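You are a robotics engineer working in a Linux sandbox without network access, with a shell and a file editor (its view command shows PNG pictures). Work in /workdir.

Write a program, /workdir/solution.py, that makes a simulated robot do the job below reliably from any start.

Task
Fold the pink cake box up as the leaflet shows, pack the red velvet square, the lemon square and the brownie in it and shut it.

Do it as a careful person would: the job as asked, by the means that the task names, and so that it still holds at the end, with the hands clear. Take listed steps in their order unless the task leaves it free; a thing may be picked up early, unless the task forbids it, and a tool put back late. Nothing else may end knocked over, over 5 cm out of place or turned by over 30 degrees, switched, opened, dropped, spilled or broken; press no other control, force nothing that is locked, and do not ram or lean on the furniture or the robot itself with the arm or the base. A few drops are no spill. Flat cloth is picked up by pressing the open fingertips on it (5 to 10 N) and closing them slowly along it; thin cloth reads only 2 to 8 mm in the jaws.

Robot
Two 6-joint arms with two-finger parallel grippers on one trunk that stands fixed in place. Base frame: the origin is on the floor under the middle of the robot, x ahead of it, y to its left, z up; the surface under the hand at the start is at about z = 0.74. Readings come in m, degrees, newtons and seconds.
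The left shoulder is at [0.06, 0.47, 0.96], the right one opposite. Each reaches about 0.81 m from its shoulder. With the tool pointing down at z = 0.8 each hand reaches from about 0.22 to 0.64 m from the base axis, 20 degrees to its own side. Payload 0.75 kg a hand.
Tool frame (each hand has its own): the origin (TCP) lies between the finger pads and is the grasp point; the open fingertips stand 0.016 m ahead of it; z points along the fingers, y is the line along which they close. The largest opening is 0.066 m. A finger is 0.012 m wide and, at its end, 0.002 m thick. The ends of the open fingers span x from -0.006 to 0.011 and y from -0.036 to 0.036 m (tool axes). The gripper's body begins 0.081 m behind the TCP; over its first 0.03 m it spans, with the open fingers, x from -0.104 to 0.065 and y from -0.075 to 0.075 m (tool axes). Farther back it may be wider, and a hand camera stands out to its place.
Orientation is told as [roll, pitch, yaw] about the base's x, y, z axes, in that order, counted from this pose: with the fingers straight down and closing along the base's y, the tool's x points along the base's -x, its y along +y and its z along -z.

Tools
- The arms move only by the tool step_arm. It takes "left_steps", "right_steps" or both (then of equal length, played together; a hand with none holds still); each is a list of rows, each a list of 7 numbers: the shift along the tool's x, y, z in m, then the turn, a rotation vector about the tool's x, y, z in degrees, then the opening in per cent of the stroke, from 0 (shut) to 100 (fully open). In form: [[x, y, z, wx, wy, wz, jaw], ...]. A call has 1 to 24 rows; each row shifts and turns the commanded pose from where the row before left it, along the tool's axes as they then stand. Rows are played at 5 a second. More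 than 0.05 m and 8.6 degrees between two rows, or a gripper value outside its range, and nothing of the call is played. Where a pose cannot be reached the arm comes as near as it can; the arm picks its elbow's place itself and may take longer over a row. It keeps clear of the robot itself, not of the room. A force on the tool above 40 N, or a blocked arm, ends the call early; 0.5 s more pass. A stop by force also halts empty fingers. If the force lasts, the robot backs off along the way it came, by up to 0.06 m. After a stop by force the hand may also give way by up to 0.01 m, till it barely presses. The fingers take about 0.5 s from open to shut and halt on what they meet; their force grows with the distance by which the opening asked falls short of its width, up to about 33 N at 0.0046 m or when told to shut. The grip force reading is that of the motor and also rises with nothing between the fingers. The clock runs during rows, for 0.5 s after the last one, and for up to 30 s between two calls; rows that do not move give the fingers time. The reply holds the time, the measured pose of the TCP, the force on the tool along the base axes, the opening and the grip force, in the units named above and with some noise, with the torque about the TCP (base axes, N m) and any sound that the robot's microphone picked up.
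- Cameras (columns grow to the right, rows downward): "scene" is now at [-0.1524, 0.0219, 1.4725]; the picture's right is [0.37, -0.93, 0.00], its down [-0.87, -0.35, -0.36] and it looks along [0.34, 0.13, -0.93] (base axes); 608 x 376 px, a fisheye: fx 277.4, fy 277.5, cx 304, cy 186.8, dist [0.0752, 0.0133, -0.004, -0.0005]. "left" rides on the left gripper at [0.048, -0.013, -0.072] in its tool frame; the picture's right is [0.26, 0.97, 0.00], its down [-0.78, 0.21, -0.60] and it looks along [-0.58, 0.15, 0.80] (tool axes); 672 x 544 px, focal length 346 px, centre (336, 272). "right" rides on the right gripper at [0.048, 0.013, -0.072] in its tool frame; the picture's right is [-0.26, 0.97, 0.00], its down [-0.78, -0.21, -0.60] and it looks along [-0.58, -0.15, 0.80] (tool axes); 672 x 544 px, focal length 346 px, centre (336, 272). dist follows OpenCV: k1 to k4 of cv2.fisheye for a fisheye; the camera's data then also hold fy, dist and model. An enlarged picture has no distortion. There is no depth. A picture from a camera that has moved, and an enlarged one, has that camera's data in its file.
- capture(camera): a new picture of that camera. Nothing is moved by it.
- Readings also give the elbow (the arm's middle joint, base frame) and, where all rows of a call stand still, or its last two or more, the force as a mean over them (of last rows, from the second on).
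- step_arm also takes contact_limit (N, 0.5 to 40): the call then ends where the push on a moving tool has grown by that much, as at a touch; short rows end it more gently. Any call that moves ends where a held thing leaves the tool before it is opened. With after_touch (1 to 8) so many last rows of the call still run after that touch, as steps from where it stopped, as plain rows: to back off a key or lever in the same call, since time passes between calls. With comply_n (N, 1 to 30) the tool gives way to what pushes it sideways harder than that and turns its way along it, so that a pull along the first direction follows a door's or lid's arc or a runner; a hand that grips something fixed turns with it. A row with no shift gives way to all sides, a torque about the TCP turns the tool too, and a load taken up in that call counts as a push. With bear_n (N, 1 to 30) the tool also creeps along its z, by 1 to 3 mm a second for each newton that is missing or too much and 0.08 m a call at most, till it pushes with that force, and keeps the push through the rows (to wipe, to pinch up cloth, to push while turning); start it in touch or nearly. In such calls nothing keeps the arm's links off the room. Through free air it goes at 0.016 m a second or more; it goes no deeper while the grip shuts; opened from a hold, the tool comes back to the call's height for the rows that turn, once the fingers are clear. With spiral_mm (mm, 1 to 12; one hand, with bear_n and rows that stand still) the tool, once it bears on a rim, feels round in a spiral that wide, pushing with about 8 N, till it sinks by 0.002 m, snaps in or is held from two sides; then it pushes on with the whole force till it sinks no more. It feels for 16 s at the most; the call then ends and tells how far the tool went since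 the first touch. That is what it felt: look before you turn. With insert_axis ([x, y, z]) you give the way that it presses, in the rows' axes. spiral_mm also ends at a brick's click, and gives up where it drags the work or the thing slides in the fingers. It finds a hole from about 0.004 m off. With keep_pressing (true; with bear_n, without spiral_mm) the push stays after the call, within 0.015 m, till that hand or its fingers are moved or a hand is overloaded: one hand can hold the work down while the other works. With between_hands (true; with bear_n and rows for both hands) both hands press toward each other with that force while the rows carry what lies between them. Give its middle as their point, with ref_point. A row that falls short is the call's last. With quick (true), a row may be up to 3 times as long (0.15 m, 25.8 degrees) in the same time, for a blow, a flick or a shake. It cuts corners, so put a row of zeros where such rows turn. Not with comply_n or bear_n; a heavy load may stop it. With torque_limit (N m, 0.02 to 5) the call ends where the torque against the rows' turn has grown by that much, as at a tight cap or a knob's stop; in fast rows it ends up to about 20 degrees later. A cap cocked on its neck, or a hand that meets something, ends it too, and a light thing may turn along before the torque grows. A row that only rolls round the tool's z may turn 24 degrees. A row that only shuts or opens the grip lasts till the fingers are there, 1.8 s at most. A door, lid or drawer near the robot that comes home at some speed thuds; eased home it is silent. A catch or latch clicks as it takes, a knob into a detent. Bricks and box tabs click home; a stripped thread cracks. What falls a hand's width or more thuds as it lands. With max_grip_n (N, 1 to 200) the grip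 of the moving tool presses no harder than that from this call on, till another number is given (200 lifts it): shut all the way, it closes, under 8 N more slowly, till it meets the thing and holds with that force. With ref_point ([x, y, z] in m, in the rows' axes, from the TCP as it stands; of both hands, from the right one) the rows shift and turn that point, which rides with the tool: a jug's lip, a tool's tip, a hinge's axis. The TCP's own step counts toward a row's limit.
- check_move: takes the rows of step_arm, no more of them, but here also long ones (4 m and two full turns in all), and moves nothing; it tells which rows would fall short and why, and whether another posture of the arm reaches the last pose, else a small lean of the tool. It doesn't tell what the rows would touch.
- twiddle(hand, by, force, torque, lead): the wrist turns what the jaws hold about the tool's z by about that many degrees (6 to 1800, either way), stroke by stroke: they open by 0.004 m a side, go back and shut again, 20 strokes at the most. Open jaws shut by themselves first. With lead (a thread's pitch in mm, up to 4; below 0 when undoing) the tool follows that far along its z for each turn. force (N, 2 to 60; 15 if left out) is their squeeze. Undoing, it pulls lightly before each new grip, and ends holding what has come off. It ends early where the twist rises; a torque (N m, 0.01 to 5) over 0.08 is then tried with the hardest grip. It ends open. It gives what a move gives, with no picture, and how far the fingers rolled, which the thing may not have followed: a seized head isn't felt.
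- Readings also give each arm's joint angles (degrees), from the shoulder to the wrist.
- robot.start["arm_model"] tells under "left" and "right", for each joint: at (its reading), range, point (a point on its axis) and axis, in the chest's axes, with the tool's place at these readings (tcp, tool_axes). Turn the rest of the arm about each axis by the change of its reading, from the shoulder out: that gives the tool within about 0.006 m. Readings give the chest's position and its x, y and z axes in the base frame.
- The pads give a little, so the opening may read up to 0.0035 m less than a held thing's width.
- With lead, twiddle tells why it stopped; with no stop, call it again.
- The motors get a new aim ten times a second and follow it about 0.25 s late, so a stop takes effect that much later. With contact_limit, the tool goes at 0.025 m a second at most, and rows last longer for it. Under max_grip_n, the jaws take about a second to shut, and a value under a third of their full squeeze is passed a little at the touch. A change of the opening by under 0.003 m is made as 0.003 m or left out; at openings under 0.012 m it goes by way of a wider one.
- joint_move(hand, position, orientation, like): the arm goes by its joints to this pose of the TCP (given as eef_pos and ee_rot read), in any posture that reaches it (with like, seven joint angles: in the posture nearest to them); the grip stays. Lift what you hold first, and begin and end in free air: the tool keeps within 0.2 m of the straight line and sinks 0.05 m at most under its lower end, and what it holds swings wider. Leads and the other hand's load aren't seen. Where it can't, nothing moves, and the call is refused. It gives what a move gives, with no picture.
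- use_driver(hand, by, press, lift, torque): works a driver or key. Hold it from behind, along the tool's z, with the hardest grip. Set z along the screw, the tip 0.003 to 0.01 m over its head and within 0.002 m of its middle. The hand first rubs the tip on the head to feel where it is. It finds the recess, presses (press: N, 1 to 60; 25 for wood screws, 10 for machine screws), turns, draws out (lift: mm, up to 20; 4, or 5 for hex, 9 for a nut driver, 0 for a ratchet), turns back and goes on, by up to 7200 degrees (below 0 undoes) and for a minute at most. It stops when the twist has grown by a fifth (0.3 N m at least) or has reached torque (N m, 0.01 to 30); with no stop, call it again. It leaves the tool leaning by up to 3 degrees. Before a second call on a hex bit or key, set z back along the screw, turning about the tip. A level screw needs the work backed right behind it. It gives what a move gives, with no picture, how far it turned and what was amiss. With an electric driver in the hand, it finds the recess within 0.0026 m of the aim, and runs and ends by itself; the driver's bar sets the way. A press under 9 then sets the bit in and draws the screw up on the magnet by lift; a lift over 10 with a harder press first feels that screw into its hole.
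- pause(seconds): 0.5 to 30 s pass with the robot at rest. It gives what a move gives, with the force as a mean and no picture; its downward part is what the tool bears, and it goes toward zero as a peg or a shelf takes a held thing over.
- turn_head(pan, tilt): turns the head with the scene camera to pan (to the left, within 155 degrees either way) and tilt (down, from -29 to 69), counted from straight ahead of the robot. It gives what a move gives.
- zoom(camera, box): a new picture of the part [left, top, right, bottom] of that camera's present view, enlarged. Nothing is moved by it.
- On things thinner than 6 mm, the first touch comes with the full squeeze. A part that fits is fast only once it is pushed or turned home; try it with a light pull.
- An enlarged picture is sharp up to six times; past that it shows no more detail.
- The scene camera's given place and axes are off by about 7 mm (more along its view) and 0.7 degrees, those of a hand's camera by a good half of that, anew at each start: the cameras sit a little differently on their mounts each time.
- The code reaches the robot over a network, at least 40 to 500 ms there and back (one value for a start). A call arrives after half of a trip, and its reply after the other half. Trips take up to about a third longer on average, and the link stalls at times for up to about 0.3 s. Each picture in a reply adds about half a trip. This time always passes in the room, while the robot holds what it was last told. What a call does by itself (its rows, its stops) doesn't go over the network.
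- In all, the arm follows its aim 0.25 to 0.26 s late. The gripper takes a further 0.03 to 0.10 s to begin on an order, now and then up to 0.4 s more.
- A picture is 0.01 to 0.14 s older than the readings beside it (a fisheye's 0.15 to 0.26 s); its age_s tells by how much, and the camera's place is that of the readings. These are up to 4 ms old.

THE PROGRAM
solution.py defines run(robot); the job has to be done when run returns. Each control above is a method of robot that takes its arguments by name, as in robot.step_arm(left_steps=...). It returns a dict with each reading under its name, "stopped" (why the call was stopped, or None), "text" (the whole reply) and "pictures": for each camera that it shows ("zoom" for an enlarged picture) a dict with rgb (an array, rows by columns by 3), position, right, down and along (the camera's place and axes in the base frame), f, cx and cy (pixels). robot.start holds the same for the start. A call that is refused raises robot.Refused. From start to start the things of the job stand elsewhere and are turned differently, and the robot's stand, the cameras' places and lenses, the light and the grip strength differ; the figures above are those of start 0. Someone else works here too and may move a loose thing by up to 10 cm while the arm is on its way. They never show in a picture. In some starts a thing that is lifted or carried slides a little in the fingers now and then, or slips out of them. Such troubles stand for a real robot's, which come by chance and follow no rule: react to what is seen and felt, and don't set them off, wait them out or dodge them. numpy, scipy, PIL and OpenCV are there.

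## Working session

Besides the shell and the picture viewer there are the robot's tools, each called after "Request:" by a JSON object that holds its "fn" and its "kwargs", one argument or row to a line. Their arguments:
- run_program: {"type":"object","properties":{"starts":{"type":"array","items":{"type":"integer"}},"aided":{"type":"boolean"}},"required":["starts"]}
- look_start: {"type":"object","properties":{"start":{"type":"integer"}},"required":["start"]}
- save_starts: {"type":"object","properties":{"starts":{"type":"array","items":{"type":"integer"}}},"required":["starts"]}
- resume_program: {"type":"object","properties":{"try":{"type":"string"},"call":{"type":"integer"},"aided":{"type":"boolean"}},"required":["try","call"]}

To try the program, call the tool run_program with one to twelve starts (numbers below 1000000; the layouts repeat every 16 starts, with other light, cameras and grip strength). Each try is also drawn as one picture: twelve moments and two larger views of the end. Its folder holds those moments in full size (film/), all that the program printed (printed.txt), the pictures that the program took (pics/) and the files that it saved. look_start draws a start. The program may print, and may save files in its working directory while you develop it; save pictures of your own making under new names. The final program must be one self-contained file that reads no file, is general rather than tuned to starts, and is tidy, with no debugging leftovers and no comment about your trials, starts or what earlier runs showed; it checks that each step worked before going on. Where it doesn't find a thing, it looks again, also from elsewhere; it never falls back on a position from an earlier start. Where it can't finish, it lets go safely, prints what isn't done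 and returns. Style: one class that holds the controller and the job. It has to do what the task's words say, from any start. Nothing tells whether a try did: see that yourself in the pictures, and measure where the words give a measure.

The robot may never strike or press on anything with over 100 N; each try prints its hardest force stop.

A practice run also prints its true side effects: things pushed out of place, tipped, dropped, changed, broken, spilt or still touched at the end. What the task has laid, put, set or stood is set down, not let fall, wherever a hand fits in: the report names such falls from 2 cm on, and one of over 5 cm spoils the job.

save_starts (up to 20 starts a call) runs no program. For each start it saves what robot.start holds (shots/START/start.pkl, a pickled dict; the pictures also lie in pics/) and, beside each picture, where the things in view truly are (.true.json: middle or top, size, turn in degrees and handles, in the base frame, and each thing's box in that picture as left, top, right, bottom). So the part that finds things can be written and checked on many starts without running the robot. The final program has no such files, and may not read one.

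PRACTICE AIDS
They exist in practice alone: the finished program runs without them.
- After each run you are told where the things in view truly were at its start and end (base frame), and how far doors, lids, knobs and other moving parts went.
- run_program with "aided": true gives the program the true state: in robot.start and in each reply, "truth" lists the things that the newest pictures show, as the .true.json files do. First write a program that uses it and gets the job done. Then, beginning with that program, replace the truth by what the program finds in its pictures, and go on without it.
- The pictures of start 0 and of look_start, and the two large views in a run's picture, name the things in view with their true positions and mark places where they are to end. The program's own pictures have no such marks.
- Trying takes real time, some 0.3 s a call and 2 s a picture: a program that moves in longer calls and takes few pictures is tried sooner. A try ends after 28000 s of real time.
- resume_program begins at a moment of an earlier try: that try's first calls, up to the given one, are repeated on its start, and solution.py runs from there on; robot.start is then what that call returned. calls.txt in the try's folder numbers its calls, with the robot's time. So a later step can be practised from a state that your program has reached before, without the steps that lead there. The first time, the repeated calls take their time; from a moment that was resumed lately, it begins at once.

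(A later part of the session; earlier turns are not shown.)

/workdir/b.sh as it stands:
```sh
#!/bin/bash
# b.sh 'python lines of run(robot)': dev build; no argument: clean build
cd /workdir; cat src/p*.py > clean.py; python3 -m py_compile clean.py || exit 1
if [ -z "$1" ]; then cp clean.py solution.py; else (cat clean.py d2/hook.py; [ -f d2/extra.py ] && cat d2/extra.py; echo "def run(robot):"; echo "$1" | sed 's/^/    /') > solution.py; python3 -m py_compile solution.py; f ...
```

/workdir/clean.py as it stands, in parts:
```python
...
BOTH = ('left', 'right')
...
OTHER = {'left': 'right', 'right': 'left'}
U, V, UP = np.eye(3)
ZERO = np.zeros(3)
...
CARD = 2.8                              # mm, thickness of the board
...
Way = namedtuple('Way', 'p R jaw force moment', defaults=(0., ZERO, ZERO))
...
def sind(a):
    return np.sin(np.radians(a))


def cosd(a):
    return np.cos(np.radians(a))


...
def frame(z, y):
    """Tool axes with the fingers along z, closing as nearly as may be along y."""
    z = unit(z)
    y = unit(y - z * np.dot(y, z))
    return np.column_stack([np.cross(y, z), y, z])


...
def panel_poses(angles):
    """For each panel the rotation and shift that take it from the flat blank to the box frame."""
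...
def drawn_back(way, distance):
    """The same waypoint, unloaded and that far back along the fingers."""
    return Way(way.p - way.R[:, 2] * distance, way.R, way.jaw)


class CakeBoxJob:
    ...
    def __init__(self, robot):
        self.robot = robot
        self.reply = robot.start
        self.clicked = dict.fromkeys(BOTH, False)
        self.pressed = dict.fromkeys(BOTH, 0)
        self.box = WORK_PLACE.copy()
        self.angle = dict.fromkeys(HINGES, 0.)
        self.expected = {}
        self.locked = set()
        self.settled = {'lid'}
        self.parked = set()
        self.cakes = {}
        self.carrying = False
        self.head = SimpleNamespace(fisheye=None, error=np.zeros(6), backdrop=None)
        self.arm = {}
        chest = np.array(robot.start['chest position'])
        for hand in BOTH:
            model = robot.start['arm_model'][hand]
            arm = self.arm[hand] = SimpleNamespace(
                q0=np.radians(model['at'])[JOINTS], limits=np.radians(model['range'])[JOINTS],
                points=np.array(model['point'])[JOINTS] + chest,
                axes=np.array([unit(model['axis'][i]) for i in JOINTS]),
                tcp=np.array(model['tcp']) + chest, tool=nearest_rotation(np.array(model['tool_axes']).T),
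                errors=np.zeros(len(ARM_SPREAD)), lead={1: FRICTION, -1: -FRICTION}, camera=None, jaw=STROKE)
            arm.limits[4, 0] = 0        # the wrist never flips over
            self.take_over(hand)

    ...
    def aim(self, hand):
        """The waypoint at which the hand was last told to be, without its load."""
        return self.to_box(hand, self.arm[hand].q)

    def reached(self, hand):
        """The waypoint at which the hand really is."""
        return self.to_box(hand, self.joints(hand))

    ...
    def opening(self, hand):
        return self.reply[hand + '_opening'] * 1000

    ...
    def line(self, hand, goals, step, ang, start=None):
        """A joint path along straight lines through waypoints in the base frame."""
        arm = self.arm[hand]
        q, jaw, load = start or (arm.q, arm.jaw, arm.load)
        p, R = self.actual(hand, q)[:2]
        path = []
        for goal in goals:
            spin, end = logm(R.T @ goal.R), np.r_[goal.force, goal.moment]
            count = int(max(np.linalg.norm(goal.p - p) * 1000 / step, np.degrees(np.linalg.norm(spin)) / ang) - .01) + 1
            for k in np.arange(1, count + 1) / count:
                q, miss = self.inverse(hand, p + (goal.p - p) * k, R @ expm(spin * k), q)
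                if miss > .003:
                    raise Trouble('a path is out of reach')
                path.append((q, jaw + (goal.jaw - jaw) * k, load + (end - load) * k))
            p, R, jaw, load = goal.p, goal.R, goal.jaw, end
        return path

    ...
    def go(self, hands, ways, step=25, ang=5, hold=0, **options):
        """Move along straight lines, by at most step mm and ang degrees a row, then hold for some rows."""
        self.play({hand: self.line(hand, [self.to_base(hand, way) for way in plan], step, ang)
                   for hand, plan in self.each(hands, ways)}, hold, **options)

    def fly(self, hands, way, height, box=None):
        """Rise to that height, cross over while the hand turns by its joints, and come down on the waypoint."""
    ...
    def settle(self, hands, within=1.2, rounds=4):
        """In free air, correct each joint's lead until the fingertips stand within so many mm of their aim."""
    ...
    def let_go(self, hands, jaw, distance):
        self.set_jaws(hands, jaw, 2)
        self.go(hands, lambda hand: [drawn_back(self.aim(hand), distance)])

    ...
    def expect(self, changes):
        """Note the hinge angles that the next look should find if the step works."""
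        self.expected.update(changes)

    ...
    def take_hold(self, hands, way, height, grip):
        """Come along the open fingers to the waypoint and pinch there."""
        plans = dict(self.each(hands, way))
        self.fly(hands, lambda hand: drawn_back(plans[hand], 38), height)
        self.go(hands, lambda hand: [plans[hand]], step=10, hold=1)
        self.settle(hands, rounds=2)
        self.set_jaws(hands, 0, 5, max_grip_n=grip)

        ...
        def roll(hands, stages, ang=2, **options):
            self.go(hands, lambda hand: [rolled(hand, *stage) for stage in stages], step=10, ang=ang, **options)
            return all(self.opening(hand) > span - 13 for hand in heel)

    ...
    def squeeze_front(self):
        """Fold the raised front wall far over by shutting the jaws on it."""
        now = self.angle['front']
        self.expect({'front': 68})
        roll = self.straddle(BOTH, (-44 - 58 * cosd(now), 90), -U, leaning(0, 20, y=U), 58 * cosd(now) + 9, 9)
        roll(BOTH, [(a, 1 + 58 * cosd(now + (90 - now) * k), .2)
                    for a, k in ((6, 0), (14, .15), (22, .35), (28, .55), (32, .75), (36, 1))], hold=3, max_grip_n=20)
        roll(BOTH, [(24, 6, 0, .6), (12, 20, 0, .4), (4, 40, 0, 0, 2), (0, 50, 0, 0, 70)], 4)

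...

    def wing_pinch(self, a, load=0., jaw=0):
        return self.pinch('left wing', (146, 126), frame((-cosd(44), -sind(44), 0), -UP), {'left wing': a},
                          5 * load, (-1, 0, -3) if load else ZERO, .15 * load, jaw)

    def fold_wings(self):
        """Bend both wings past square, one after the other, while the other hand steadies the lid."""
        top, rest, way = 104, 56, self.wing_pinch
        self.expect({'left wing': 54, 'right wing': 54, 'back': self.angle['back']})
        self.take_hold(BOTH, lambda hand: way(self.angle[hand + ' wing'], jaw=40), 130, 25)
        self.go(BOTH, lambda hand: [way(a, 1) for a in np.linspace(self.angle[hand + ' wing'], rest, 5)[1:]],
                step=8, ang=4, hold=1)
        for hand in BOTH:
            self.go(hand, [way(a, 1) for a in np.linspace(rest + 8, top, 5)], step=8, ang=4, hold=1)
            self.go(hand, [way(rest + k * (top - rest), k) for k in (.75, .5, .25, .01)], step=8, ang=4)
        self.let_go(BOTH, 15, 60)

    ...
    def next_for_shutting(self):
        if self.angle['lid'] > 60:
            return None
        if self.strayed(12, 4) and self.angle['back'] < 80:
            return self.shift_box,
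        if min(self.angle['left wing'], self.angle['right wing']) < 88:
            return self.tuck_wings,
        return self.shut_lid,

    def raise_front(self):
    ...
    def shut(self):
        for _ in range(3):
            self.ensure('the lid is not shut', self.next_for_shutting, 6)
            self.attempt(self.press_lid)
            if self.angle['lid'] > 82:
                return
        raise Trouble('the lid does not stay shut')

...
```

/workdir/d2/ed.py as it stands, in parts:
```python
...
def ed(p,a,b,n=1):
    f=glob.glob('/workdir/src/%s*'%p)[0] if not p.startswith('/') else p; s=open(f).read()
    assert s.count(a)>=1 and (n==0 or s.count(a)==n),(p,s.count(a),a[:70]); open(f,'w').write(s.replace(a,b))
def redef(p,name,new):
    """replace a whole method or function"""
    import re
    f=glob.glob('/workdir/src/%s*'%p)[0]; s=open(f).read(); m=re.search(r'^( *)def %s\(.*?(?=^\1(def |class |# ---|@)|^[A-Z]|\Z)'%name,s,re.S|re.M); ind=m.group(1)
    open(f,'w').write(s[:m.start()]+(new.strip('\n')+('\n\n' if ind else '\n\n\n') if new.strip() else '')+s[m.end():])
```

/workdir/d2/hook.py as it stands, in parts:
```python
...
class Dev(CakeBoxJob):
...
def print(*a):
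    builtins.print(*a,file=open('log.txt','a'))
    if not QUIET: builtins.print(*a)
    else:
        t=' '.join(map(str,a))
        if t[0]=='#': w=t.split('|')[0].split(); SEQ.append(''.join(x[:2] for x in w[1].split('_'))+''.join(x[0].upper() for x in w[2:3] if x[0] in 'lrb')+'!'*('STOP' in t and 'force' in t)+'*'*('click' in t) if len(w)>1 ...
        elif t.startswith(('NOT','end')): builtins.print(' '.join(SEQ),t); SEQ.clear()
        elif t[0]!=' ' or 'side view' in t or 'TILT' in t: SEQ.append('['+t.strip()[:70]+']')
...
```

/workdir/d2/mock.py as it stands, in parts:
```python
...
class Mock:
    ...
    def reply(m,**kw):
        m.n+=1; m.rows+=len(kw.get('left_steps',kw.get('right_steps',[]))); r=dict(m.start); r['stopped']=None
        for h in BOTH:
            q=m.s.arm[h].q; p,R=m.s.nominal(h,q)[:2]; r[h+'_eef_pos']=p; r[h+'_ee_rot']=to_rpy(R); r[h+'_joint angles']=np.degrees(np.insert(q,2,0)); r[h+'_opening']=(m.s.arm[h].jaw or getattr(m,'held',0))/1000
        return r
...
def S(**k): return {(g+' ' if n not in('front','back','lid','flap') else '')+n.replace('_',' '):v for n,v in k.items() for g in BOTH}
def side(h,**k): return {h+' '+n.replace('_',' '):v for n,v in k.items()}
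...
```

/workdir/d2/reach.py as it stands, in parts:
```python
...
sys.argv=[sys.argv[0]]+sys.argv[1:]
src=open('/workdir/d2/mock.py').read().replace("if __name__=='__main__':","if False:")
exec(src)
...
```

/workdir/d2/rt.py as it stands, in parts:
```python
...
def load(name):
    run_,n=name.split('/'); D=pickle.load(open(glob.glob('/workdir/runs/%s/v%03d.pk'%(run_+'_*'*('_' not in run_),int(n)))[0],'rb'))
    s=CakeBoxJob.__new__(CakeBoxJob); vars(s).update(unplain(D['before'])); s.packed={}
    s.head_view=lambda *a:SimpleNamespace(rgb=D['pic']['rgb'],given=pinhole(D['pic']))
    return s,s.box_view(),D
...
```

View /workdir/runs/110_start16/film.png

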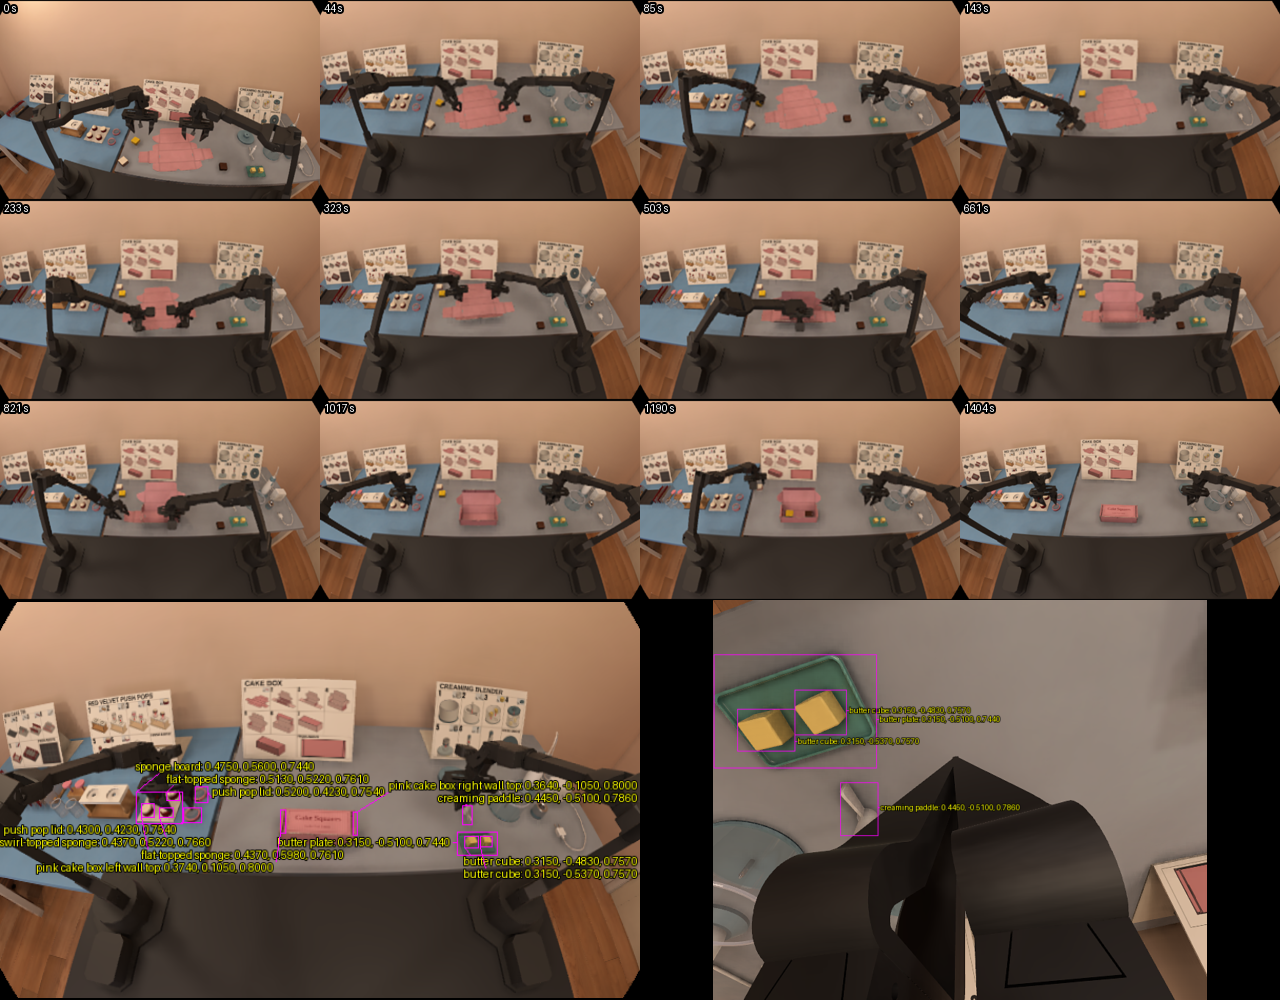

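```bash
cd /workdir && cat > d2/fm.py <<'E'
import pickle,glob,sys,re,numpy as np,collections
res=collections.defaultdict(list)
for d in sorted(glob.glob('runs/%s_*'%sys.argv[1])):
    L=pickle.load(open(d+'/log.pk','rb')); a=0; best=collections.defaultdict(float)
    for l in open(d+'/log.txt'):
        m=re.match(r'#(\d+) (\w*)',l)
        if m:
            b=int(m[1]); f=[np.linalg.norm(r[h+'_ft_force']) for n,r in L if a<n<=b for h in('left','right')]
            if f: best[m[2]]=max(best[m[2]],max(f))
            a=b
    for k,v in best.items(): res[k].append(round(v))
for k,v in res.items(): print(k.ljust(14),v)
E
python3 d2/fm.py 110; cat d2/lg.py; python3 d2/lg.py 110_start16 116 171 | cut -c1-170
```

```text
               [15, 16, 16, 14, 15, 15, 15, 17]
park_cake      [22, 19, 21, 21, 13, 17, 21, 15]
slide_blank    [24, 31, 29, 24, 24, 26, 26, 28]
prise_front    [34, 36, 30, 30, 30, 31, 31, 31]
squeeze_front  [27, 27, 24, 28, 27, 24, 29, 31]
prise_wing     [34, 30, 34, 34, 33, 33, 28, 34]
roll_back      [31, 26, 32, 24, 27, 26, 25, 27]
fold_ears      [25, 27, 26, 29, 26, 25, 26, 25]
prise_side     [27, 28, 30, 30, 29, 27, 28, 28]
lift_side      [30, 28, 27, 27, 27, 27, 23, 26]
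roll_side      [22, 31, 28, 26, 24, 26, 27, 28]
stand_front    [16, 17, 17, 16, 16, 16, 17, 16]
fold_flap      [17, 17, 17, 16, 15, 16, 17, 17]
shift_box      [16, 17, 18, 18, 18, 15, 18, 21]
fold_wings     [18, 18, 16, 15, 17, 16, 16, 18]
pack_cake      [21, 24, 26, 21, 20, 19, 25, 25]
spread_cakes   [21, 22, 20, 22, 18, 22, 21, 22]
gather_cake    [20, 20, 19, 20, 18, 19, 19, 20]
tuck_wings     [27, 28, 24, 23, 37, 26, 27, 26]
shut_lid       [20, 21, 26, 24, 20, 24, 25, 26]
press_lid      [15, 21, 19, 19, 18, 20, 19, 20]
import pickle,sys,glob,numpy as np
np.set_printoptions(precision=0,suppress=True)
L=pickle.load(open(glob.glob('/workdir/runs/%s/log.pk'%(sys.argv[1]+'_*'*('_' not in sys.argv[1])))[0],'rb')); a,b=map(int,sys.argv[2:4])
for n,r in L:
    if a<=n<=b: print(n,*['%s %s F%s |%d| o%d'%(h[0],np.array(r[h+'_eef_pos'])*1e3,np.array(r[h+'_ft_force']),np.linalg.norm(r[h+'_ft_force']),r[h+'_opening']*1e3) for h in('left','right')])
117 l [287.  84. 768.] F[-0.  3.  6.] |6| o63 r [ 302. -105.  767.] F[ 0. -1.  6.] |6| o63
118 l [288.  83. 769.] F[ 2. -6. -5.] |8| o63 r [ 304. -102.  769.] F[-0. -0. -6.] |5| o63
119 l [289.  84. 768.] F[ 3. -6. -7.] |9| o63 r [ 304. -103.  769.] F[ 7.  8. -5.] |12| o63
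120 l [289.  84. 769.] F[ 4. -5. -8.] |10| o63 r [ 304. -104.  769.] F[ 5.  8. -6.] |11| o63
121 l [288.  84. 769.] F[ 1. -5. -8.] |9| o63 r [ 304. -104.  769.] F[ 6.  8. -6.] |11| o63
122 l [297.  84. 763.] F[-9. 10.  6.] |15| o63 r [ 312. -104.  762.] F[-8. -7.  5.] |11| o63
123 l [299.  86. 761.] F[-0.  1.  2.] |2| o63 r [ 313. -105.  760.] F[-2. -2.  2.] |3| o62
126 l [299.  86. 761.] F[-0. -2. -0.] |2| o63 r [ 313. -104.  760.] F[2. 2. 0.] |3| o66
127 l [297. 102. 808.] F[  7. -11.  -9.] |15| o63 r [ 312. -123.  804.] F[ 6.  9. -8.] |13| o66
128 l [332. 374. 917.] F[ 2. -2. -9.] |9| o63 r [ 333. -373.  919.] F[ 0.  1. -8.] |8| o66
130 l [290.  86. 768.] F[1. 2. 6.] |6| o63 r [ 307. -104.  769.] F[2. 0. 4.] |4| o63
131 l [291.  85. 768.] F[-8. 10.  4.] |12| o63 r [ 306. -103.  768.] F[0. 1. 4.] |3| o63
132 l [293.  84. 770.] F[-3.  4. -5.] |7| o63 r [ 306. -105.  768.] F[ 7.  7. -8.] |12| o63
133 l [293.  83. 770.] F[-3.  2. -6.] |7| o63 r [ 306. -104.  768.] F[-0. -1. -7.] |7| o63
134 l [294.  83. 770.] F[ 4. -6. -5.] |9| o63 r [ 307. -102.  770.] F[ 2. -1. -6.] |6| o63
135 l [298.  83. 764.] F[-9.  9.  7.] |15| o63 r [ 314. -102.  762.] F[-8. -8.  4.] |11| o63
136 l [300.  85. 761.] F[-6.  2. 16.] |17| o63 r [ 316. -103.  760.] F[-9. -3. 19.] |21| o62
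137 l [298.  85. 760.] F[-6.  1. 20.] |20| o56 r [ 316. -103.  760.] F[-10.  -3.  22.] |24| o62
138 l [300.  86. 763.] F[-17.   5.  23.] |28| o56 r [ 318. -103.  763.] F[-8.  1. 18.] |19| o61
139 l [302.  87. 760.] F[ 11. -14.   7.] |18| o66 r [ 318. -103.  763.] F[-7.  1. 19.] |19| o61
140 l [302.  88. 761.] F[  7. -12.   6.] |15| o63 r [ 318. -103.  763.] F[-7.  3. 20.] |21| o61
141 l [301.  88. 761.] F[  7. -11.   7.] |14| o63 r [ 315. -106.  760.] F[ 7. 10. 10.] |15| o66
142 l [301.  88. 761.] F[  6. -10.   8.] |14| o62 r [ 316. -107.  760.] F[2. 6. 9.] |11| o60
143 l [304.  89. 764.] F[-12.   6.  23.] |26| o61 r [ 319. -107.  764.] F[-15.  -8.  24.] |29| o59
144 l [307.  89. 767.] F[-15.   5.  22.] |27| o60 r [ 322. -107.  767.] F[-17.  -6.  24.] |30| o59
145 l [309.  90. 770.] F[-14.   3.  20.] |24| o55 r [ 327. -107.  770.] F[-16.  -6.  22.] |27| o57
146 l [315.  91. 772.] F[-13.   5.  20.] |24| o54 r [ 332. -106.  772.] F[-14.  -5.  19.] |24| o55
147 l [316.  91. 774.] F[10. -5.  4.] |11| o52 r [ 333. -106.  772.] F[-3. -2. 10.] |10| o56
150 l [316.  90. 775.] F[-3.  4.  1.] |5| o65 r [ 333. -105.  775.] F[ 0. -1.  3.] |3| o65
151 l [337. 107. 810.] F[-3.  1. -8.] |8| o65 r [ 358. -120.  812.] F[-2. -1. -8.] |7| o66
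152 l [333. 374. 916.] F[13. -5. -0.] |13| o65 r [ 333. -373.  917.] F[11.  4. -2.] |11| o66
154 l [452. 105. 776.] F[ 2. -1.  4.] |4| o17 r [468. -99. 772.] F[3. 1. 4.] |5| o18
155 l [451. 106. 772.] F[-3.  1.  4.] |4| o0 r [467. -99. 771.] F[2. 0. 3.] |3| o0
156 l [451. 106. 772.] F[ 3. -2.  3.] |5| o0 r [467. -99. 771.] F[-14. -11.   3.] |18| o0
157 l [451. 103. 759.] F[-11.   9.  16.] |21| o0 r [466. -96. 758.] F[-6. -5. 15.] |16| o0
158 l [446. 103. 759.] F[ 16. -11.   2.] |19| o0 r [ 447. -103.  759.] F[15. 10.  2.] |17| o0
159 l [441. 103. 759.] F[ 17. -10.   2.] |19| o0 r [ 441. -104.  759.] F[15.  8.  2.] |17| o0
160 l [435. 101. 778.] F[-2.  2. -9.] |9| o0 r [ 436. -100.  778.] F[ 0. -1. -7.] |7| o0
161 l [332. 375. 918.] F[12. -5. -1.] |13| o0 r [ 332. -376.  918.] F[11.  4. -2.] |12| o0
163 l [288.  92. 766.] F[-4.  5.  6.] |8| o64 r [300. -98. 767.] F[1. 1. 5.] |5| o63
164 l [291.  89. 768.] F[-2.  1. -6.] |6| o64 r [299. -99. 766.] F[ 7.  8. -5.] |11| o63
165 l [292.  87. 770.] F[ 5. -8. -8.] |12| o64 r [300. -98. 768.] F[-2. -0. -7.] |6| o63
166 l [291.  90. 770.] F[  6. -11. -10.] |15| o64 r [300. -97. 768.] F[ 7.  8. -9.] |14| o63
167 l [291.  90. 770.] F[  6. -10.  -8.] |14| o64 r [300. -98. 768.] F[ 8.  9. -8.] |14| o63
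168 l [299.  90. 763.] F[-8. 10.  4.] |13| o64 r [309. -98. 762.] F[-8. -8.  4.] |12| o64
169 l [300.  91. 761.] F[-7.  5. 11.] |14| o64 r [311. -99. 760.] F[-7. -3. 13.] |15| o63
170 l [346.  95. 772.] F[14. -8. -4.] |16| o44 r [358. -99. 778.] F[5. 1. 7.] |8| o36
```

```bash
cd /workdir && cat > d2/extra.py <<'E'
def fine(s,name,n=2):
    """play a primitive in short calls and print the forces"""
    f=getattr(s,name)
    def play(paths,hold=0,**kw):
        count=max(map(len,paths.values()))
        if count<6 or not any(p[-1][2].any() or p[0][2].any() for p in paths.values()): return Dev.play(s,paths,hold,**kw)
        for k in range(0,count,n):
            Dev.play(s,{h:p[min(k,len(p)-1):k+n] for h,p in paths.items()},hold if k+n>=count else 0,**kw)
            print('  r%d'%(k+n),*[h[0]+'%d,%d,%d'%tuple((s.reached(h).p-s.aim(h).p).round())+' F%d,%d,%d'%tuple(s.reply[h+'_ft_force'])+' o%.0f/%.0f'%(s.opening(h),s.arm[h].jaw) for h in paths])
    def g(*a):
        s.play=play
        try: return f(*a)
        finally: del s.play
    g.__name__=name; setattr(s,name,g)
E
./b.sh "s=begin(robot,['110_start21/137','110_start16/162']); fine(s,'squeeze_front'); s.attempt(s.squeeze_front)"
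```

```text
(no output)
```

Request:
{"fn": "resume_program", "kwargs": {
  "try": "110_start21",
  "call": 137,
  "aided": true
}}

```text
start 21: the program ran to its end; ended at 269 s after 30 calls; force stops 0; side effects: none; picture: runs/111_start21/film.png
truly, at the start (base frame, m): pink cake box middle [0.335, 0.01, 0.741], turned -100.0 degrees; red velvet square middle [0.286, 0.252, 0.755], turned 4.0 degrees; pink cake box inside top [0.339, 0.009, 0.743], turned -100.0 degrees; lemon square middle [0.524, 0.233, 0.754], turned 53.0 degrees; brownie middle [0.48, -0.317, 0.752], turned -157.0 degrees; pink cake box left wall top middle [0.364, 0.177, 0.741], turned to -0.0 degrees (shut 90.0, open 0.0); pink cake box left inner wall middle [0.37, 0.208, 0.741], turned to -0.0 degrees (shut 90.0, open 0.0); pink cake box left outer wall middle [0.359, 0.145, 0.741], turned to -0.0 degrees (shut 90.0, open 0.0); pink cake box left back ear middle [0.427, 0.12, 0.741], turned to 0.0 degrees (shut 90.0, open 0.0); pink cake box left front ear middle [0.286, 0.144, 0.741], turned to -0.0 degrees (shut 90.0, open 0.0); pink cake box left lid wing middle [0.497, 0.101, 0.741], turned to 0.0 degrees (shut 90.0, open 0.0); pink cake box right outer wall middle [0.312, -0.126, 0.741], turned to -0.0 degrees (shut 90.0, open 0.0); pink cake box right back ear middle [0.384, -0.124, 0.741], turned to 0.0 degrees (shut 90.0, open 0.0); pink cake box right wall top middle [0.306, -0.157, 0.741], turned to -0.0 degrees (shut 90.0, open 0.0); pink cake box right front ear middle [0.244, -0.1, 0.741], turned to -0.0 degrees (shut 90.0, open 0.0); pink cake box right inner wall middle [0.301, -0.188, 0.741], turned to 0.0 degrees (shut 90.0, open 0.0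)
truly, at the end (base frame, m): pink cake box middle [0.385, -0.001, 0.742], turned -90.0 degrees; red velvet square middle [0.331, 0.336, 0.755], turned 5.0 degrees; pink cake box inside top [0.389, -0.001, 0.743], turned -90.0 degrees; lemon square middle [0.545, 0.228, 0.754], turned 5.0 degrees; brownie middle [0.476, -0.34, 0.752], turned -96.0 degrees; butter cube middle [0.315, -0.433, 0.757], turned -85.0 degrees; butter plate middle [0.315, -0.46, 0.744], turned -90.0 degrees; butter cube middle [0.315, -0.487, 0.757], turned -94.0 degrees; creaming paddle middle [0.445, -0.46, 0.786], turned 0.0 degrees; push pop lid middle [0.43, 0.473, 0.754], turned -90.0 degrees; pink cake box left inner wall middle [0.385, 0.2, 0.742], turned to -0.0 degrees (shut 90.0, open 0.0); pink cake box right inner wall middle [0.385, -0.202, 0.742], turned to -0.0 degrees (shut 90.0, open 0.0); push pop lid middle [0.52, 0.473, 0.754], turned -90.0 degrees; pink cake box left wall top middle [0.385, 0.169, 0.742], turned to -0.0 degrees (shut 90.0, open 0.0); swirl-topped sponge middle [0.437, 0.572, 0.766], turned -90.0 degrees; pink cake box right wall top middle [0.385, -0.171, 0.742], turned to -0.0 degrees (shut 90.0, open 0.0)
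truly, parts that move: pink cake box left wall top turns from 90 (shut) to 0 (open) degrees: -0 at the start, -0 to -0 on the way, -0 at the end; pink cake box left inner wall turns from 90 (shut) to 0 (open) degrees: -0 at the start, -0 to -0 on the way, -0 at the end; pink cake box left outer wall turns from 90 (shut) to 0 (open) degrees: -0 at the start, -0 to 0.1 on the way, 0 at the end; pink cake box left back ear turns from 90 (shut) to 0 (open) degrees: 0 at the start, 0 to 0.1 on the way, 0.1 at the end; pink cake box left front ear turns from 90 (shut) to 0 (open) degrees: -0 at the start, -0 to 2.1 on the way, 1.1 at the end; pink cake box left lid wing turns from 90 (shut) to 0 (open) degrees: 0 at the start, 0 to 0.1 on the way, 0.1 at the end; pink cake box right outer wall turns from 90 (shut) to 0 (open) degrees: -0 at the start, -0 to 0.1 on the way, 0 at the end; pink cake box right back ear turns from 90 (shut) to 0 (open) degrees: 0 at the start, 0 to 0.3 on the way, 0.3 at the end
  r2 l-3,2,-1 F-10,5,15 o57/56 r-3,3,-1 F-11,-6,14 o59/56
  r4 l-5,2,-1 F-12,6,15 o54/53 r-5,2,-1 F-14,-7,17 o55/53
  r6 l-5,2,-1 F-14,6,17 o51/50 r-5,3,-2 F-15,-6,17 o53/50
  r8 l0,0,0 F0,0,2 o47/47 r0,0,0 F-5,-4,0 o46/47
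  r10 l-1,3,-2 F-14,5,17 o42/42 r-1,3,-2 F-12,-4,13 o42/42
  r12 l0,0,0 F2,-1,0 o35/37 r0,0,0 F-6,-5,1 o37/37
  r14 l1,5,-2 F-14,5,17 o28/30 r0,5,-3 F-14,-6,15 o28/30
  r16 l0,6,-3 F-16,6,18 o14/17 r0,6,-3 F-17,-7,18 o14/17
  r18 l0,6,-2 F-18,8,21 o2/1 r0,6,-2 F-18,-8,23 o2/1
  r2 l3,7,-1 F7,-6,3 o4/4 r4,5,-2 F7,5,3 o5/4
  r4 l5,7,-1 F9,-5,1 o10/11 r6,5,-2 F10,5,0 o10/11
  r6 l6,5,-1 F11,-6,-2 o20/20 r5,3,-1 F12,6,-4 o21/20
  r8 l0,1,-2 F8,-9,-7 o40/40 r1,-2,-1 F9,9,-7 o39/40
  r10 l1,1,-3 F7,-7,-8 o44/43 r0,-1,0 F9,9,-8 o42/43
  r12 l1,1,-3 F9,-9,-8 o46/46 r0,-2,-1 F9,9,-8 o45/46
  r14 l1,1,-2 F8,-8,-6 o50/49 r-1,-2,-1 F9,9,-5 o48/49
  r16 l0,1,-3 F6,-7,-8 o50/50 r0,-2,0 F7,8,-7 o48/50
#167 squeeze_front STOP#148(lost) STOP#152(lost) | F64? | 16,2,1
```

```bash
cd /workdir && grep -n "tuck" runs/110_start*/log.txt | cut -c1-170; cat d2/ed.py; sed -n 1,80p d2/mock.py | cut -c1-220
```

```text
runs/110_start12/log.txt:43:#528 tuck_wings | B89? Lw102 Rw102? | -4,0,3 ERR[ 2.1 -1.3 -0.6] 
runs/110_start14/log.txt:44:#615 tuck_wings | B90? Lw101 Rw105? | 1,6,-2 
runs/110_start16/log.txt:50:#584 tuck_wings | B89? Lw102? Rw105? | 1,0,0 ERR[ 3.1 -1.  -0.1] 
runs/110_start19/log.txt:43:#529 tuck_wings | B89? Lw102? Rw104? | -2,1,1 
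runs/110_start2/log.txt:42:#528 tuck_wings | B92? Lw72? Rw105 | -4,-29,-2 ERR[ 3.3  1.2 -0.5] 
runs/110_start2/log.txt:43:#552 tuck_wings | Lw99? | 3,-23,-2 ERR[ 3.   1.  -0.3] 
runs/110_start21/log.txt:44:#544 tuck_wings | B89? Lw101 Li96 Rw105? | 1,8,1 
runs/110_start27/log.txt:41:#536 tuck_wings | B89? Lw101 Rw105? | 1,7,-0 
runs/110_start7/log.txt:43:#579 tuck_wings | B89? Lw102 Rw104 | 0,-1,2 ERR[ 2.3 -0.5 -0.1] 
"""ed(file_prefix, old, new): exact single replacement in src"""
import glob
def ed(p,a,b,n=1):
    f=glob.glob('/workdir/src/%s*'%p)[0] if not p.startswith('/') else p; s=open(f).read()
    assert s.count(a)>=1 and (n==0 or s.count(a)==n),(p,s.count(a),a[:70]); open(f,'w').write(s.replace(a,b))
def redef(p,name,new):
    """replace a whole method or function"""
    import re
    f=glob.glob('/workdir/src/%s*'%p)[0]; s=open(f).read(); m=re.search(r'^( *)def %s\(.*?(?=^\1(def |class |# ---|@)|^[A-Z]|\Z)'%name,s,re.S|re.M); ind=m.group(1)
    open(f,'w').write(s[:m.start()]+(new.strip('\n')+('\n\n' if ind else '\n\n\n') if new.strip() else '')+s[m.end():])
"""dry run of the fold primitives with perfect tracking: python3 d2/mock.py [dx dy dheading] [names]"""
import cv2,sys,os,pickle,numpy as np,itertools,traceback
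from scipy.spatial import cKDTree
os.chdir('/tmp'); exec(compile(''.join(open('/workdir/src/'+f).read() for f in sorted(os.listdir('/workdir/src')) if f.startswith('p')),'/workdir/clean.py','exec'))
def boxpts(x,y,z,d=10):
    A=[np.linspace(a,b,int((b-a)/d)+2) for a,b in(x,y,z)]; P=np.array(list(itertools.product(*A))); return P[((P==P.min(0))|(P==P.max(0))).any(1)]
BODY=np.vstack([boxpts((-38,22),(-75,75),(-123,-97)),boxpts((22,66),(-24,24),(-115,-92)),boxpts((-122,-70),(-22,22),(-162,-113)),boxpts((-70,20),(-25,25),(-162,-123)),boxpts((-32,32),(-32,32),(-250,-162),15)])
def cloud(s,h,q,jaw):
    F=[(x,g*(jaw/2+y),-d) for d in range(0,97,8) for g in(1,-1) for x in(-4.9-.35*min(d,70),0,4.9+.25*min(d,70)) for y in(.09*min(d,60),2.2+.42*min(d,55))]
    p,R,P,A=s.actual(h,q); return p+np.vstack([BODY,F])@R.T/1000
class Mock:
    class Refused(Exception): pass
    def __init__(m): m.start=pickle.load(open('/workdir/shots/7/start.pkl','rb')); m.n=0; m.rows=0
    def reply(m,**kw):
        m.n+=1; m.rows+=len(kw.get('left_steps',kw.get('right_steps',[]))); r=dict(m.start); r['stopped']=None
        for h in BOTH:
            q=m.s.arm[h].q; p,R=m.s.nominal(h,q)[:2]; r[h+'_eef_pos']=p; r[h+'_ee_rot']=to_rpy(R); r[h+'_joint angles']=np.degrees(np.insert(q,2,0)); r[h+'_opening']=(m.s.arm[h].jaw or getattr(m,'held',0))/1000
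        return r
    def __getattr__(m,k): return m.reply
seen={}; LOW=[]
class M(CakeBoxJob):
    def play(s,paths,hold=0,**kw):
        fr=[f for f in traceback.extract_stack() if f.filename.endswith('clean.py')]; where=fr[0].name+':%d'%fr[0].lineno+(' '+fr[-1].name if fr[-1].name!='go' else ''); o,Rb=s.box_frame(); last={h:s.arm[h].q for h in BO
        for k in range(max(map(len,paths.values()))):
            st={h:paths[h][min(k,len(paths[h])-1)][:2] if h in paths else (s.arm[h].q,s.arm[h].jaw) for h in BOTH}; C={h:cloud(s,h,*st[h]) for h in BOTH}; n=len(BODY)
            D={'hands':(cKDTree(C['left']).query(C['right'],distance_upper_bound=.03)[0].min(),.015)}
            for h in paths:
                X=C[h]; q=st[h][0]; D['table']=min(D.get('table',(1,)),(X[:n,2].min()-.74,.012)); D[h+' platform']=(np.maximum(X[:,0]-.185,X[:,2]-.843).min(),.006)
                D[h+' j4']=(abs(np.degrees(q[4]))/1e3,.012); L=s.arm[h].limits; g=np.degrees(np.minimum(q-L[:,0],L[:,1]-q)); D[h+' limit%d'%g.argmin()]=(g.min()/1e3,.006)
                D[h+' jump']=(-np.degrees(np.abs(q-last[h]).max())/1e3,-.02); last[h]=q; LOW.append(X[X[:,2]<.785])
                for nm,(Q,t) in panel_poses(s.angle).items():
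                    if Q[2,2]<.97:
                        Y=((X[:None if 'fly' in where else n]-o)@Rb*1000-t)@Q; near=Y[(np.abs(Y[:,2]-1.4)<6)&(panel_at(Y)==list(PANELS).index(nm))]
                        if len(near): D[h+' '+nm]=(np.abs(near[:,2]-1.4).min()/1e3,.006)
            for k2,(d,lim) in D.items():
                if d<lim: seen[where,k2]=min(seen.get((where,k2),1),d)
        super().play(paths,hold,**kw)
def S(**k): return {(g+' ' if n not in('front','back','lid','flap') else '')+n.replace('_',' '):v for n,v in k.items() for g in BOTH}
def side(h,**k): return {h+' '+n.replace('_',' '):v for n,v in k.items()}
W=S(front=66,back=76); E=dict(W,**S(front_ear=75,back_ear=50)); UPS=dict(outer=90,top=88,inner=92,front_ear=90,back_ear=90); RL=dict(E,**side('right',**UPS)); BX=dict(S(front=65,back=70,**UPS)); BF=dict(BX,front=90,flap=
CASES=[('slide_blank',(),{}),('prise_front',(),{}),('prise_front',(),S(front=18)),('prise_front',(),S(front=40)),('prise_wing',(),S(front=75)),('roll_back',(),S(front=75,wing=14)),('slide_blank',(),W),('fold_ears',('left
 ('prise_side',('right',),E),('lift_side',('right',),E),('roll_side',('right',),dict(E,**side('right',outer=31,inner=12))),('seat_tab',('right',),RL),('lift_side',('left',),RL),('roll_side',('left',),dict(RL,**side('left
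 ('shift_box',(),BX),('stand_front',(),BX),('fold_flap',(),dict(BX,front=90)),('fold_wings',(),dict(BX,front=90,flap=61)),('shift_box',(),BF),('tuck_wings',(),BF),('tuck_wings',(),dict(BF,back=89,lid=5,**S(wing=100))),('
CK={'lemon square':np.array([.55,.235,.3]),'red velvet square':np.array([.615,.24,.1]),'brownie':np.array([.44,-.34,-.1])}
CASES+=[('pack_cake',(n,),BF) for n in CK]+[('gather_cake',('brownie',),BF),('gather_cake',('lemon square',),BF),('spread_cakes',(),BF),('park_cake',('brownie',),{})]
M.hand_view=lambda s,h:SimpleNamespace(rgb=np.zeros((9,9,3))); M.hand_camera=lambda s,v:None; M.free_spot=lambda s,h,n:np.array([.55,SIDE[h]*.3,SIDE[h]*.1]); fit_cake=lambda c,cam,rgb,pose,floor:pose
def fresh():
    m=Mock(); s=m.s=M(m); s.reply=m.reply(); s.rest(); seen.clear(); return s
def report(name):
    out={}
    for (w,k),d in seen.items(): out.setdefault(w,[]).append('%s %.0f'%(k.replace('left','L').replace('right','R'),d*1e3))
    for w,v in out.items(): print('  ',w,', '.join(v))
    seen.clear()
if __name__=='__main__':
    nums=[float(a) for a in sys.argv[1:] if not a[0].isalpha()] or [0,0,0]; names=[a for a in sys.argv[1:] if a[0].isalpha()]; tot=0
    for name,args,ang in CASES:
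        if names and name not in names: continue
        s=fresh(); s.box=WORK_PLACE+np.array(nums)*[.001,.001,np.pi/180]; s.robot.held=46*(name in('prise_wing','prise_side','pack_cake','park_cake')); s.cakes=dict(CK) if 'gather' not in name else {n:s.box_place(5,58*c.
        try: getattr(s,name)(*args); s.angle.update(s.expected); s.rest()
        except Trouble as e: print('TROUBLE',name,e,[f.lineno for f in traceback.extract_tb(e.__traceback__)][1:3])
        report(name); tot+=s.robot.rows
    print('rows',tot); pickle.dump(np.vstack(LOW),open('/tmp/low.pk','wb'))
```

```bash
cd /workdir && sed -n 38,43p runs/110_start2/log.txt | cut -c1-200; python3 d2/lg.py 110_start2 506 528 | cut -c1-150; ls runs/110_start2/film/ runs/110_start2/pics | tail -22
```

```text
#496 gather_cake l |  | -11,3,0 
     red 6,1,0 (3,-0,1) | lem 9,49,-4 (6,50,-4) | bro 2,-58,1 (1,-57,5)
#508 gather_cake b |  | -11,2,0 ERR[ 2.   0.5 -0.4] 
     red 6,1,0 (4,-0,1) | lem 9,49,-4 (6,50,-4) | bro 3,-50,0 (3,-49,6)
#528 tuck_wings | B92? Lw72? Rw105 | -4,-29,-2 ERR[ 3.3  1.2 -0.5] 
#552 tuck_wings | Lw99? | 3,-23,-2 ERR[ 3.   1.  -0.3] 
506 l [327. 364. 919.] F[ 6. -2. -2.] |6| o0 r [344. -84. 833.] F[ 0. -0. -8.] |7| o0
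507 l [327. 364. 919.] F[ 6. -2. -2.] |6| o0 r [ 327. -378.  920.] F[10.  2. -2.] |10| o0
509 l [404. 140. 896.] F[-8.  8.  3.] |11| o40 r [ 326. -379.  920.] F[ 9.  3. -3.] |10| o0
510 l [414. 124. 863.] F[-9.  7.  4.] |12| o40 r [ 326. -379.  920.] F[ 9.  2. -4.] |9| o0
511 l [417. 123. 865.] F[ 4. -3. -5.] |6| o40 r [ 326. -379.  920.] F[ 7.  3. -3.] |8| o0
512 l [417. 123. 866.] F[ 5. -3.  0.] |5| o2 r [ 325. -380.  920.] F[ 7.  2. -3.] |7| o0
513 l [417. 122. 867.] F[ 4. -2.  0.] |4| o2 r [ 436. -168.  859.] F[-11.  -2.   6.] |12| o37
514 l [417. 122. 867.] F[ 5. -3.  0.] |6| o2 r [ 434. -146.  854.] F[-7. -4.  5.] |9| o37
515 l [417. 122. 867.] F[ 5. -3. -5.] |7| o2 r [ 434. -144.  854.] F[ 9.  2. -7.] |11| o37
516 l [417. 122. 867.] F[ 4. -3. -5.] |6| o2 r [ 433. -145.  853.] F[ 8.  3. -8.] |11| o37
517 l [420. 125. 868.] F[ 5. -0. -4.] |6| o2 r [440. -83. 852.] F[-11.  -8.   6.] |14| o6
518 l [418. 123. 869.] F[ 3. -1. -3.] |4| o15 r [440. -83. 851.] F[-9. -6.  4.] |11| o6
519 l [399. 148. 913.] F[ 9. -9. -5.] |14| o15 r [440. -82. 851.] F[-9. -6.  5.] |11| o6
520 l [329. 364. 920.] F[10. -3. -2.] |10| o15 r [440. -82. 851.] F[-6. -4.  4.] |8| o6
521 l [449. 169. 859.] F[-10.   3.   6.] |11| o36 r [440. -82. 851.] F[-4. -2.  4.] |6| o6
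522 l [446. 148. 855.] F[-10.   4.   7.] |12| o36 r [440. -82. 851.] F[-4. -2.  3.] |5| o6
523 l [471. 108. 848.] F[-11.  28.   7.] |30| o2 r [454. -98. 849.] F[  0. -21.   6.] |21| o6
524 l [430. 107. 852.] F[-8. 30. 20.] |37| o0 r [411. -97. 857.] F[-10. -26.  21.] |35| o6
525 l [394.  93. 850.] F[ 10.  -4. -10.] |15| o65 r [383. -89. 852.] F[  9.   6. -10.] |14| o65
526 l [394. 160. 850.] F[  9.  -5. -10.] |14| o65 r [ 384. -156.  854.] F[ 8.  4. -9.] |12| o65
527 l [330. 363. 920.] F[13. -2. -1.] |13| o65 r [ 327. -378.  920.] F[12.  2. -1.] |11| o65
522_zoom.json
522_zoom.png
528_left.json
528_left.png
543_zoom.json
543_zoom.png
552_zoom.json
552_zoom.png
565_zoom.json
565_zoom.png
585_zoom.json
585_zoom.png
610_zoom.json
610_zoom.png
622_zoom.json
622_zoom.png
624_left.json
624_left.png
631_zoom.json
631_zoom.png
633_left.json
633_left.png
```

```bash
cd /workdir && cp -r src src_110 && cat > /tmp/e1.py <<'E'
exec(open('d2/ed.py').read())
ed('p2','''            count = int(max(np.linalg.norm(goal.p - p) * 1000 / step, np.degrees(np.linalg.norm(spin)) / ang) - .01) + 1
''','''            count = int(max(np.linalg.norm(goal.p - p) * 1000 / step, np.degrees(np.linalg.norm(spin)) / ang,
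                            np.linalg.norm(goal.force - load[:3]) / 4) - .01) + 1
''')
ed('p4','''        roll(BOTH, [(a, 1 + 58 * cosd(now + (90 - now) * k), .2)
                    for a, k in ((6, 0), (14, .15), (22, .35), (28, .55), (32, .75), (36, 1))], hold=3, max_grip_n=20)
''','''        stages = zip((6, 14, 22, 28, 32, 34, 35, 36), (0, .15, .35, .55, .75, .87, .94, 1))
        roll(BOTH, [(a, 1 + 58 * cosd(now + (90 - now) * k), .2, min(1, 1.4 - .7 * k)) for a, k in stages],
             hold=3, max_grip_n=20)
''')
redef('p4','wing_pinch','''
    def wing_pinch(self, a, load=0., jaw=0, **angles):
        return self.pinch('left wing', (146, 126), frame((-cosd(44), -sind(44), 0), -UP), {'left wing': a, **angles},
                          5 * load, (-1, 0, -3) if load else ZERO, .15 * load, jaw)

    def hold_wings(self, hands):
        self.take_hold(hands, lambda hand: self.wing_pinch(self.angle[hand + ' wing'], jaw=40), 130, 25)
''')
ed('p4','''        self.take_hold(BOTH, lambda hand: way(self.angle[hand + ' wing'], jaw=40), 130, 25)
''','''        self.hold_wings(BOTH)
''')
redef('p4','tuck_wings','''
    def square_wing(self, hand):
        """Squeeze a wing nearly flat on the lid, so that it springs back to square; the other hand holds the box."""
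        now = self.angle[hand + ' wing']
        top = 161 if now < 78 else 168
        self.expect({hand + ' wing': 94})
        Q, t = panel_poses(self.angle)['lid']

        def on_lid(v, front, back, force=ZERO):
            """One finger so far in front of the lid's outer face and the other so far behind it."""
            return Way(Q @ [149, v, (front - back) / 2] + t, Q @ frame((-sind(14), -cosd(14), 0), UP),
                       front + back, force)

        def sweep(a, gap=0., push=0.):
            normal, r = np.array([0, -sind(a), cosd(a)]), np.interp(a, [115, 145], [36, 44])
            _, v, height = [0, 97.2 + r * cosd(a), CARD / 2 + r * sind(a)] - normal * (CARD / 2 + gap)
            return on_lid(v, height, np.interp(a, [80, 100, 125, 150], [14, 10, 4, 0]), normal * V * push)

        self.hold_wings(OTHER[hand])
        self.fly(hand, drawn_back(sweep(now, 1), 25), 130)
        self.go(hand, [drawn_back(sweep(now, 1), 3)], step=8)
        self.settle(hand, rounds=2)
        self.go(hand, [sweep(a, 0, min(2.5, (a - now) / 12)) for a in np.linspace(now + 8, 148, 10)]
                + [on_lid(40, 25, 0)], step=6, hold=2, max_grip_n=200)
        self.go(hand, [on_lid(40, 2 + 47.8 * sind(top), 0)], hold=5)
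        self.go(hand, [on_lid(54, 26, 3), on_lid(68, 58, 8), on_lid(72, 58, 8)], step=4, hold=2)
        self.go(hand, [on_lid(135, 58, 8)], step=15)
        self.let_go(OTHER[hand], 15, 60)

    def stand_back(self):
        """Bring the back wall upright by the lid's wings, pressing the light box down meanwhile."""
        now = self.angle['back']
        self.expect({'back': 89})

        def way(hand, share, lid, force):
            pinch = self.wing_pinch(self.angle[hand + ' wing'], back=now + share * (90 - now), lid=lid)
            return pinch._replace(force=np.array(force, float))

        self.hold_wings(BOTH)
        self.go(BOTH, lambda hand: [way(hand, *stage) for stage in (
            (0, 0, -5 * UP), (.3, 6, -U - 6 * UP), (.65, 9, -U - 6 * UP), (1, 10, -U - 7 * UP), (1, 10, -U - 7 * UP),
            (.95, 2, -2 * UP))], step=6, hold=1)
        self.let_go(BOTH, 15, 60)
''')
ed('p6','''        if min(self.angle['left wing'], self.angle['right wing']) < 88:
            return self.tuck_wings,
        return self.shut_lid,
''','''        for hand in BOTH:
            if self.angle[hand + ' wing'] < 86:
                return self.square_wing, hand
        return (self.stand_back,) if self.angle['back'] < 80 else (self.shut_lid,)
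''')
ed('p6',"self.next_for_shutting, 6)","self.next_for_shutting, 12)")
ed('/workdir/d2/mock.py',"('tuck_wings',(),BF),('tuck_wings',(),dict(BF,back=89,lid=5,**S(wing=100)))","('square_wing',('left',),BF),('square_wing',('right',),dict(BF,**side('left',wing=94))),('square_wing',('right',),dict(BF,back=89,**S(wing=84))),('stand_back',(),dict(BF,back=65,**S(wing=94)))")
E
python3 /tmp/e1.py && python3 d2/mock.py square_wing stand_back squeeze_front prise_front fold_wings; python3 d2/mock.py -12 8 4 square_wing stand_back;  python3 d2/mock.py 12 -8 -4 square_wing stand_back
```

```text
   square_wing:1301 table 10
   square_wing:1303 table 10
   square_wing:1305 table 10
   square_wing:1306 table 10
   square_wing:1301 table 10
   square_wing:1303 table 10
   square_wing:1305 table 10
   square_wing:1306 table 10
rows 853
   square_wing:1301 table 10
   square_wing:1303 table 10
   square_wing:1305 table 10
   square_wing:1306 table 10
   square_wing:1301 table 10
   square_wing:1303 table 10
   square_wing:1305 table 10
   square_wing:1306 table 10
rows 472
   square_wing:1301 table 10
   square_wing:1303 table 10
   square_wing:1305 table 10
   square_wing:1306 table 10
   square_wing:1301 table 10
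   square_wing:1303 table 10
   square_wing:1305 table 10
   square_wing:1306 table 10
rows 472
```

```bash
cd /workdir && ./b.sh "s=begin(robot,'110_start21/522'); s.limit=8; s.look(); play(s,'shut')
for h in BOTH: s.clicked[h]=False; s.attempt(s.seat_tab,h); s.peek(); A=true_angles(parts(s.robot.truth)); print({abbr(n):a for n,a in A.items()})"
```

```text
(no output)
```

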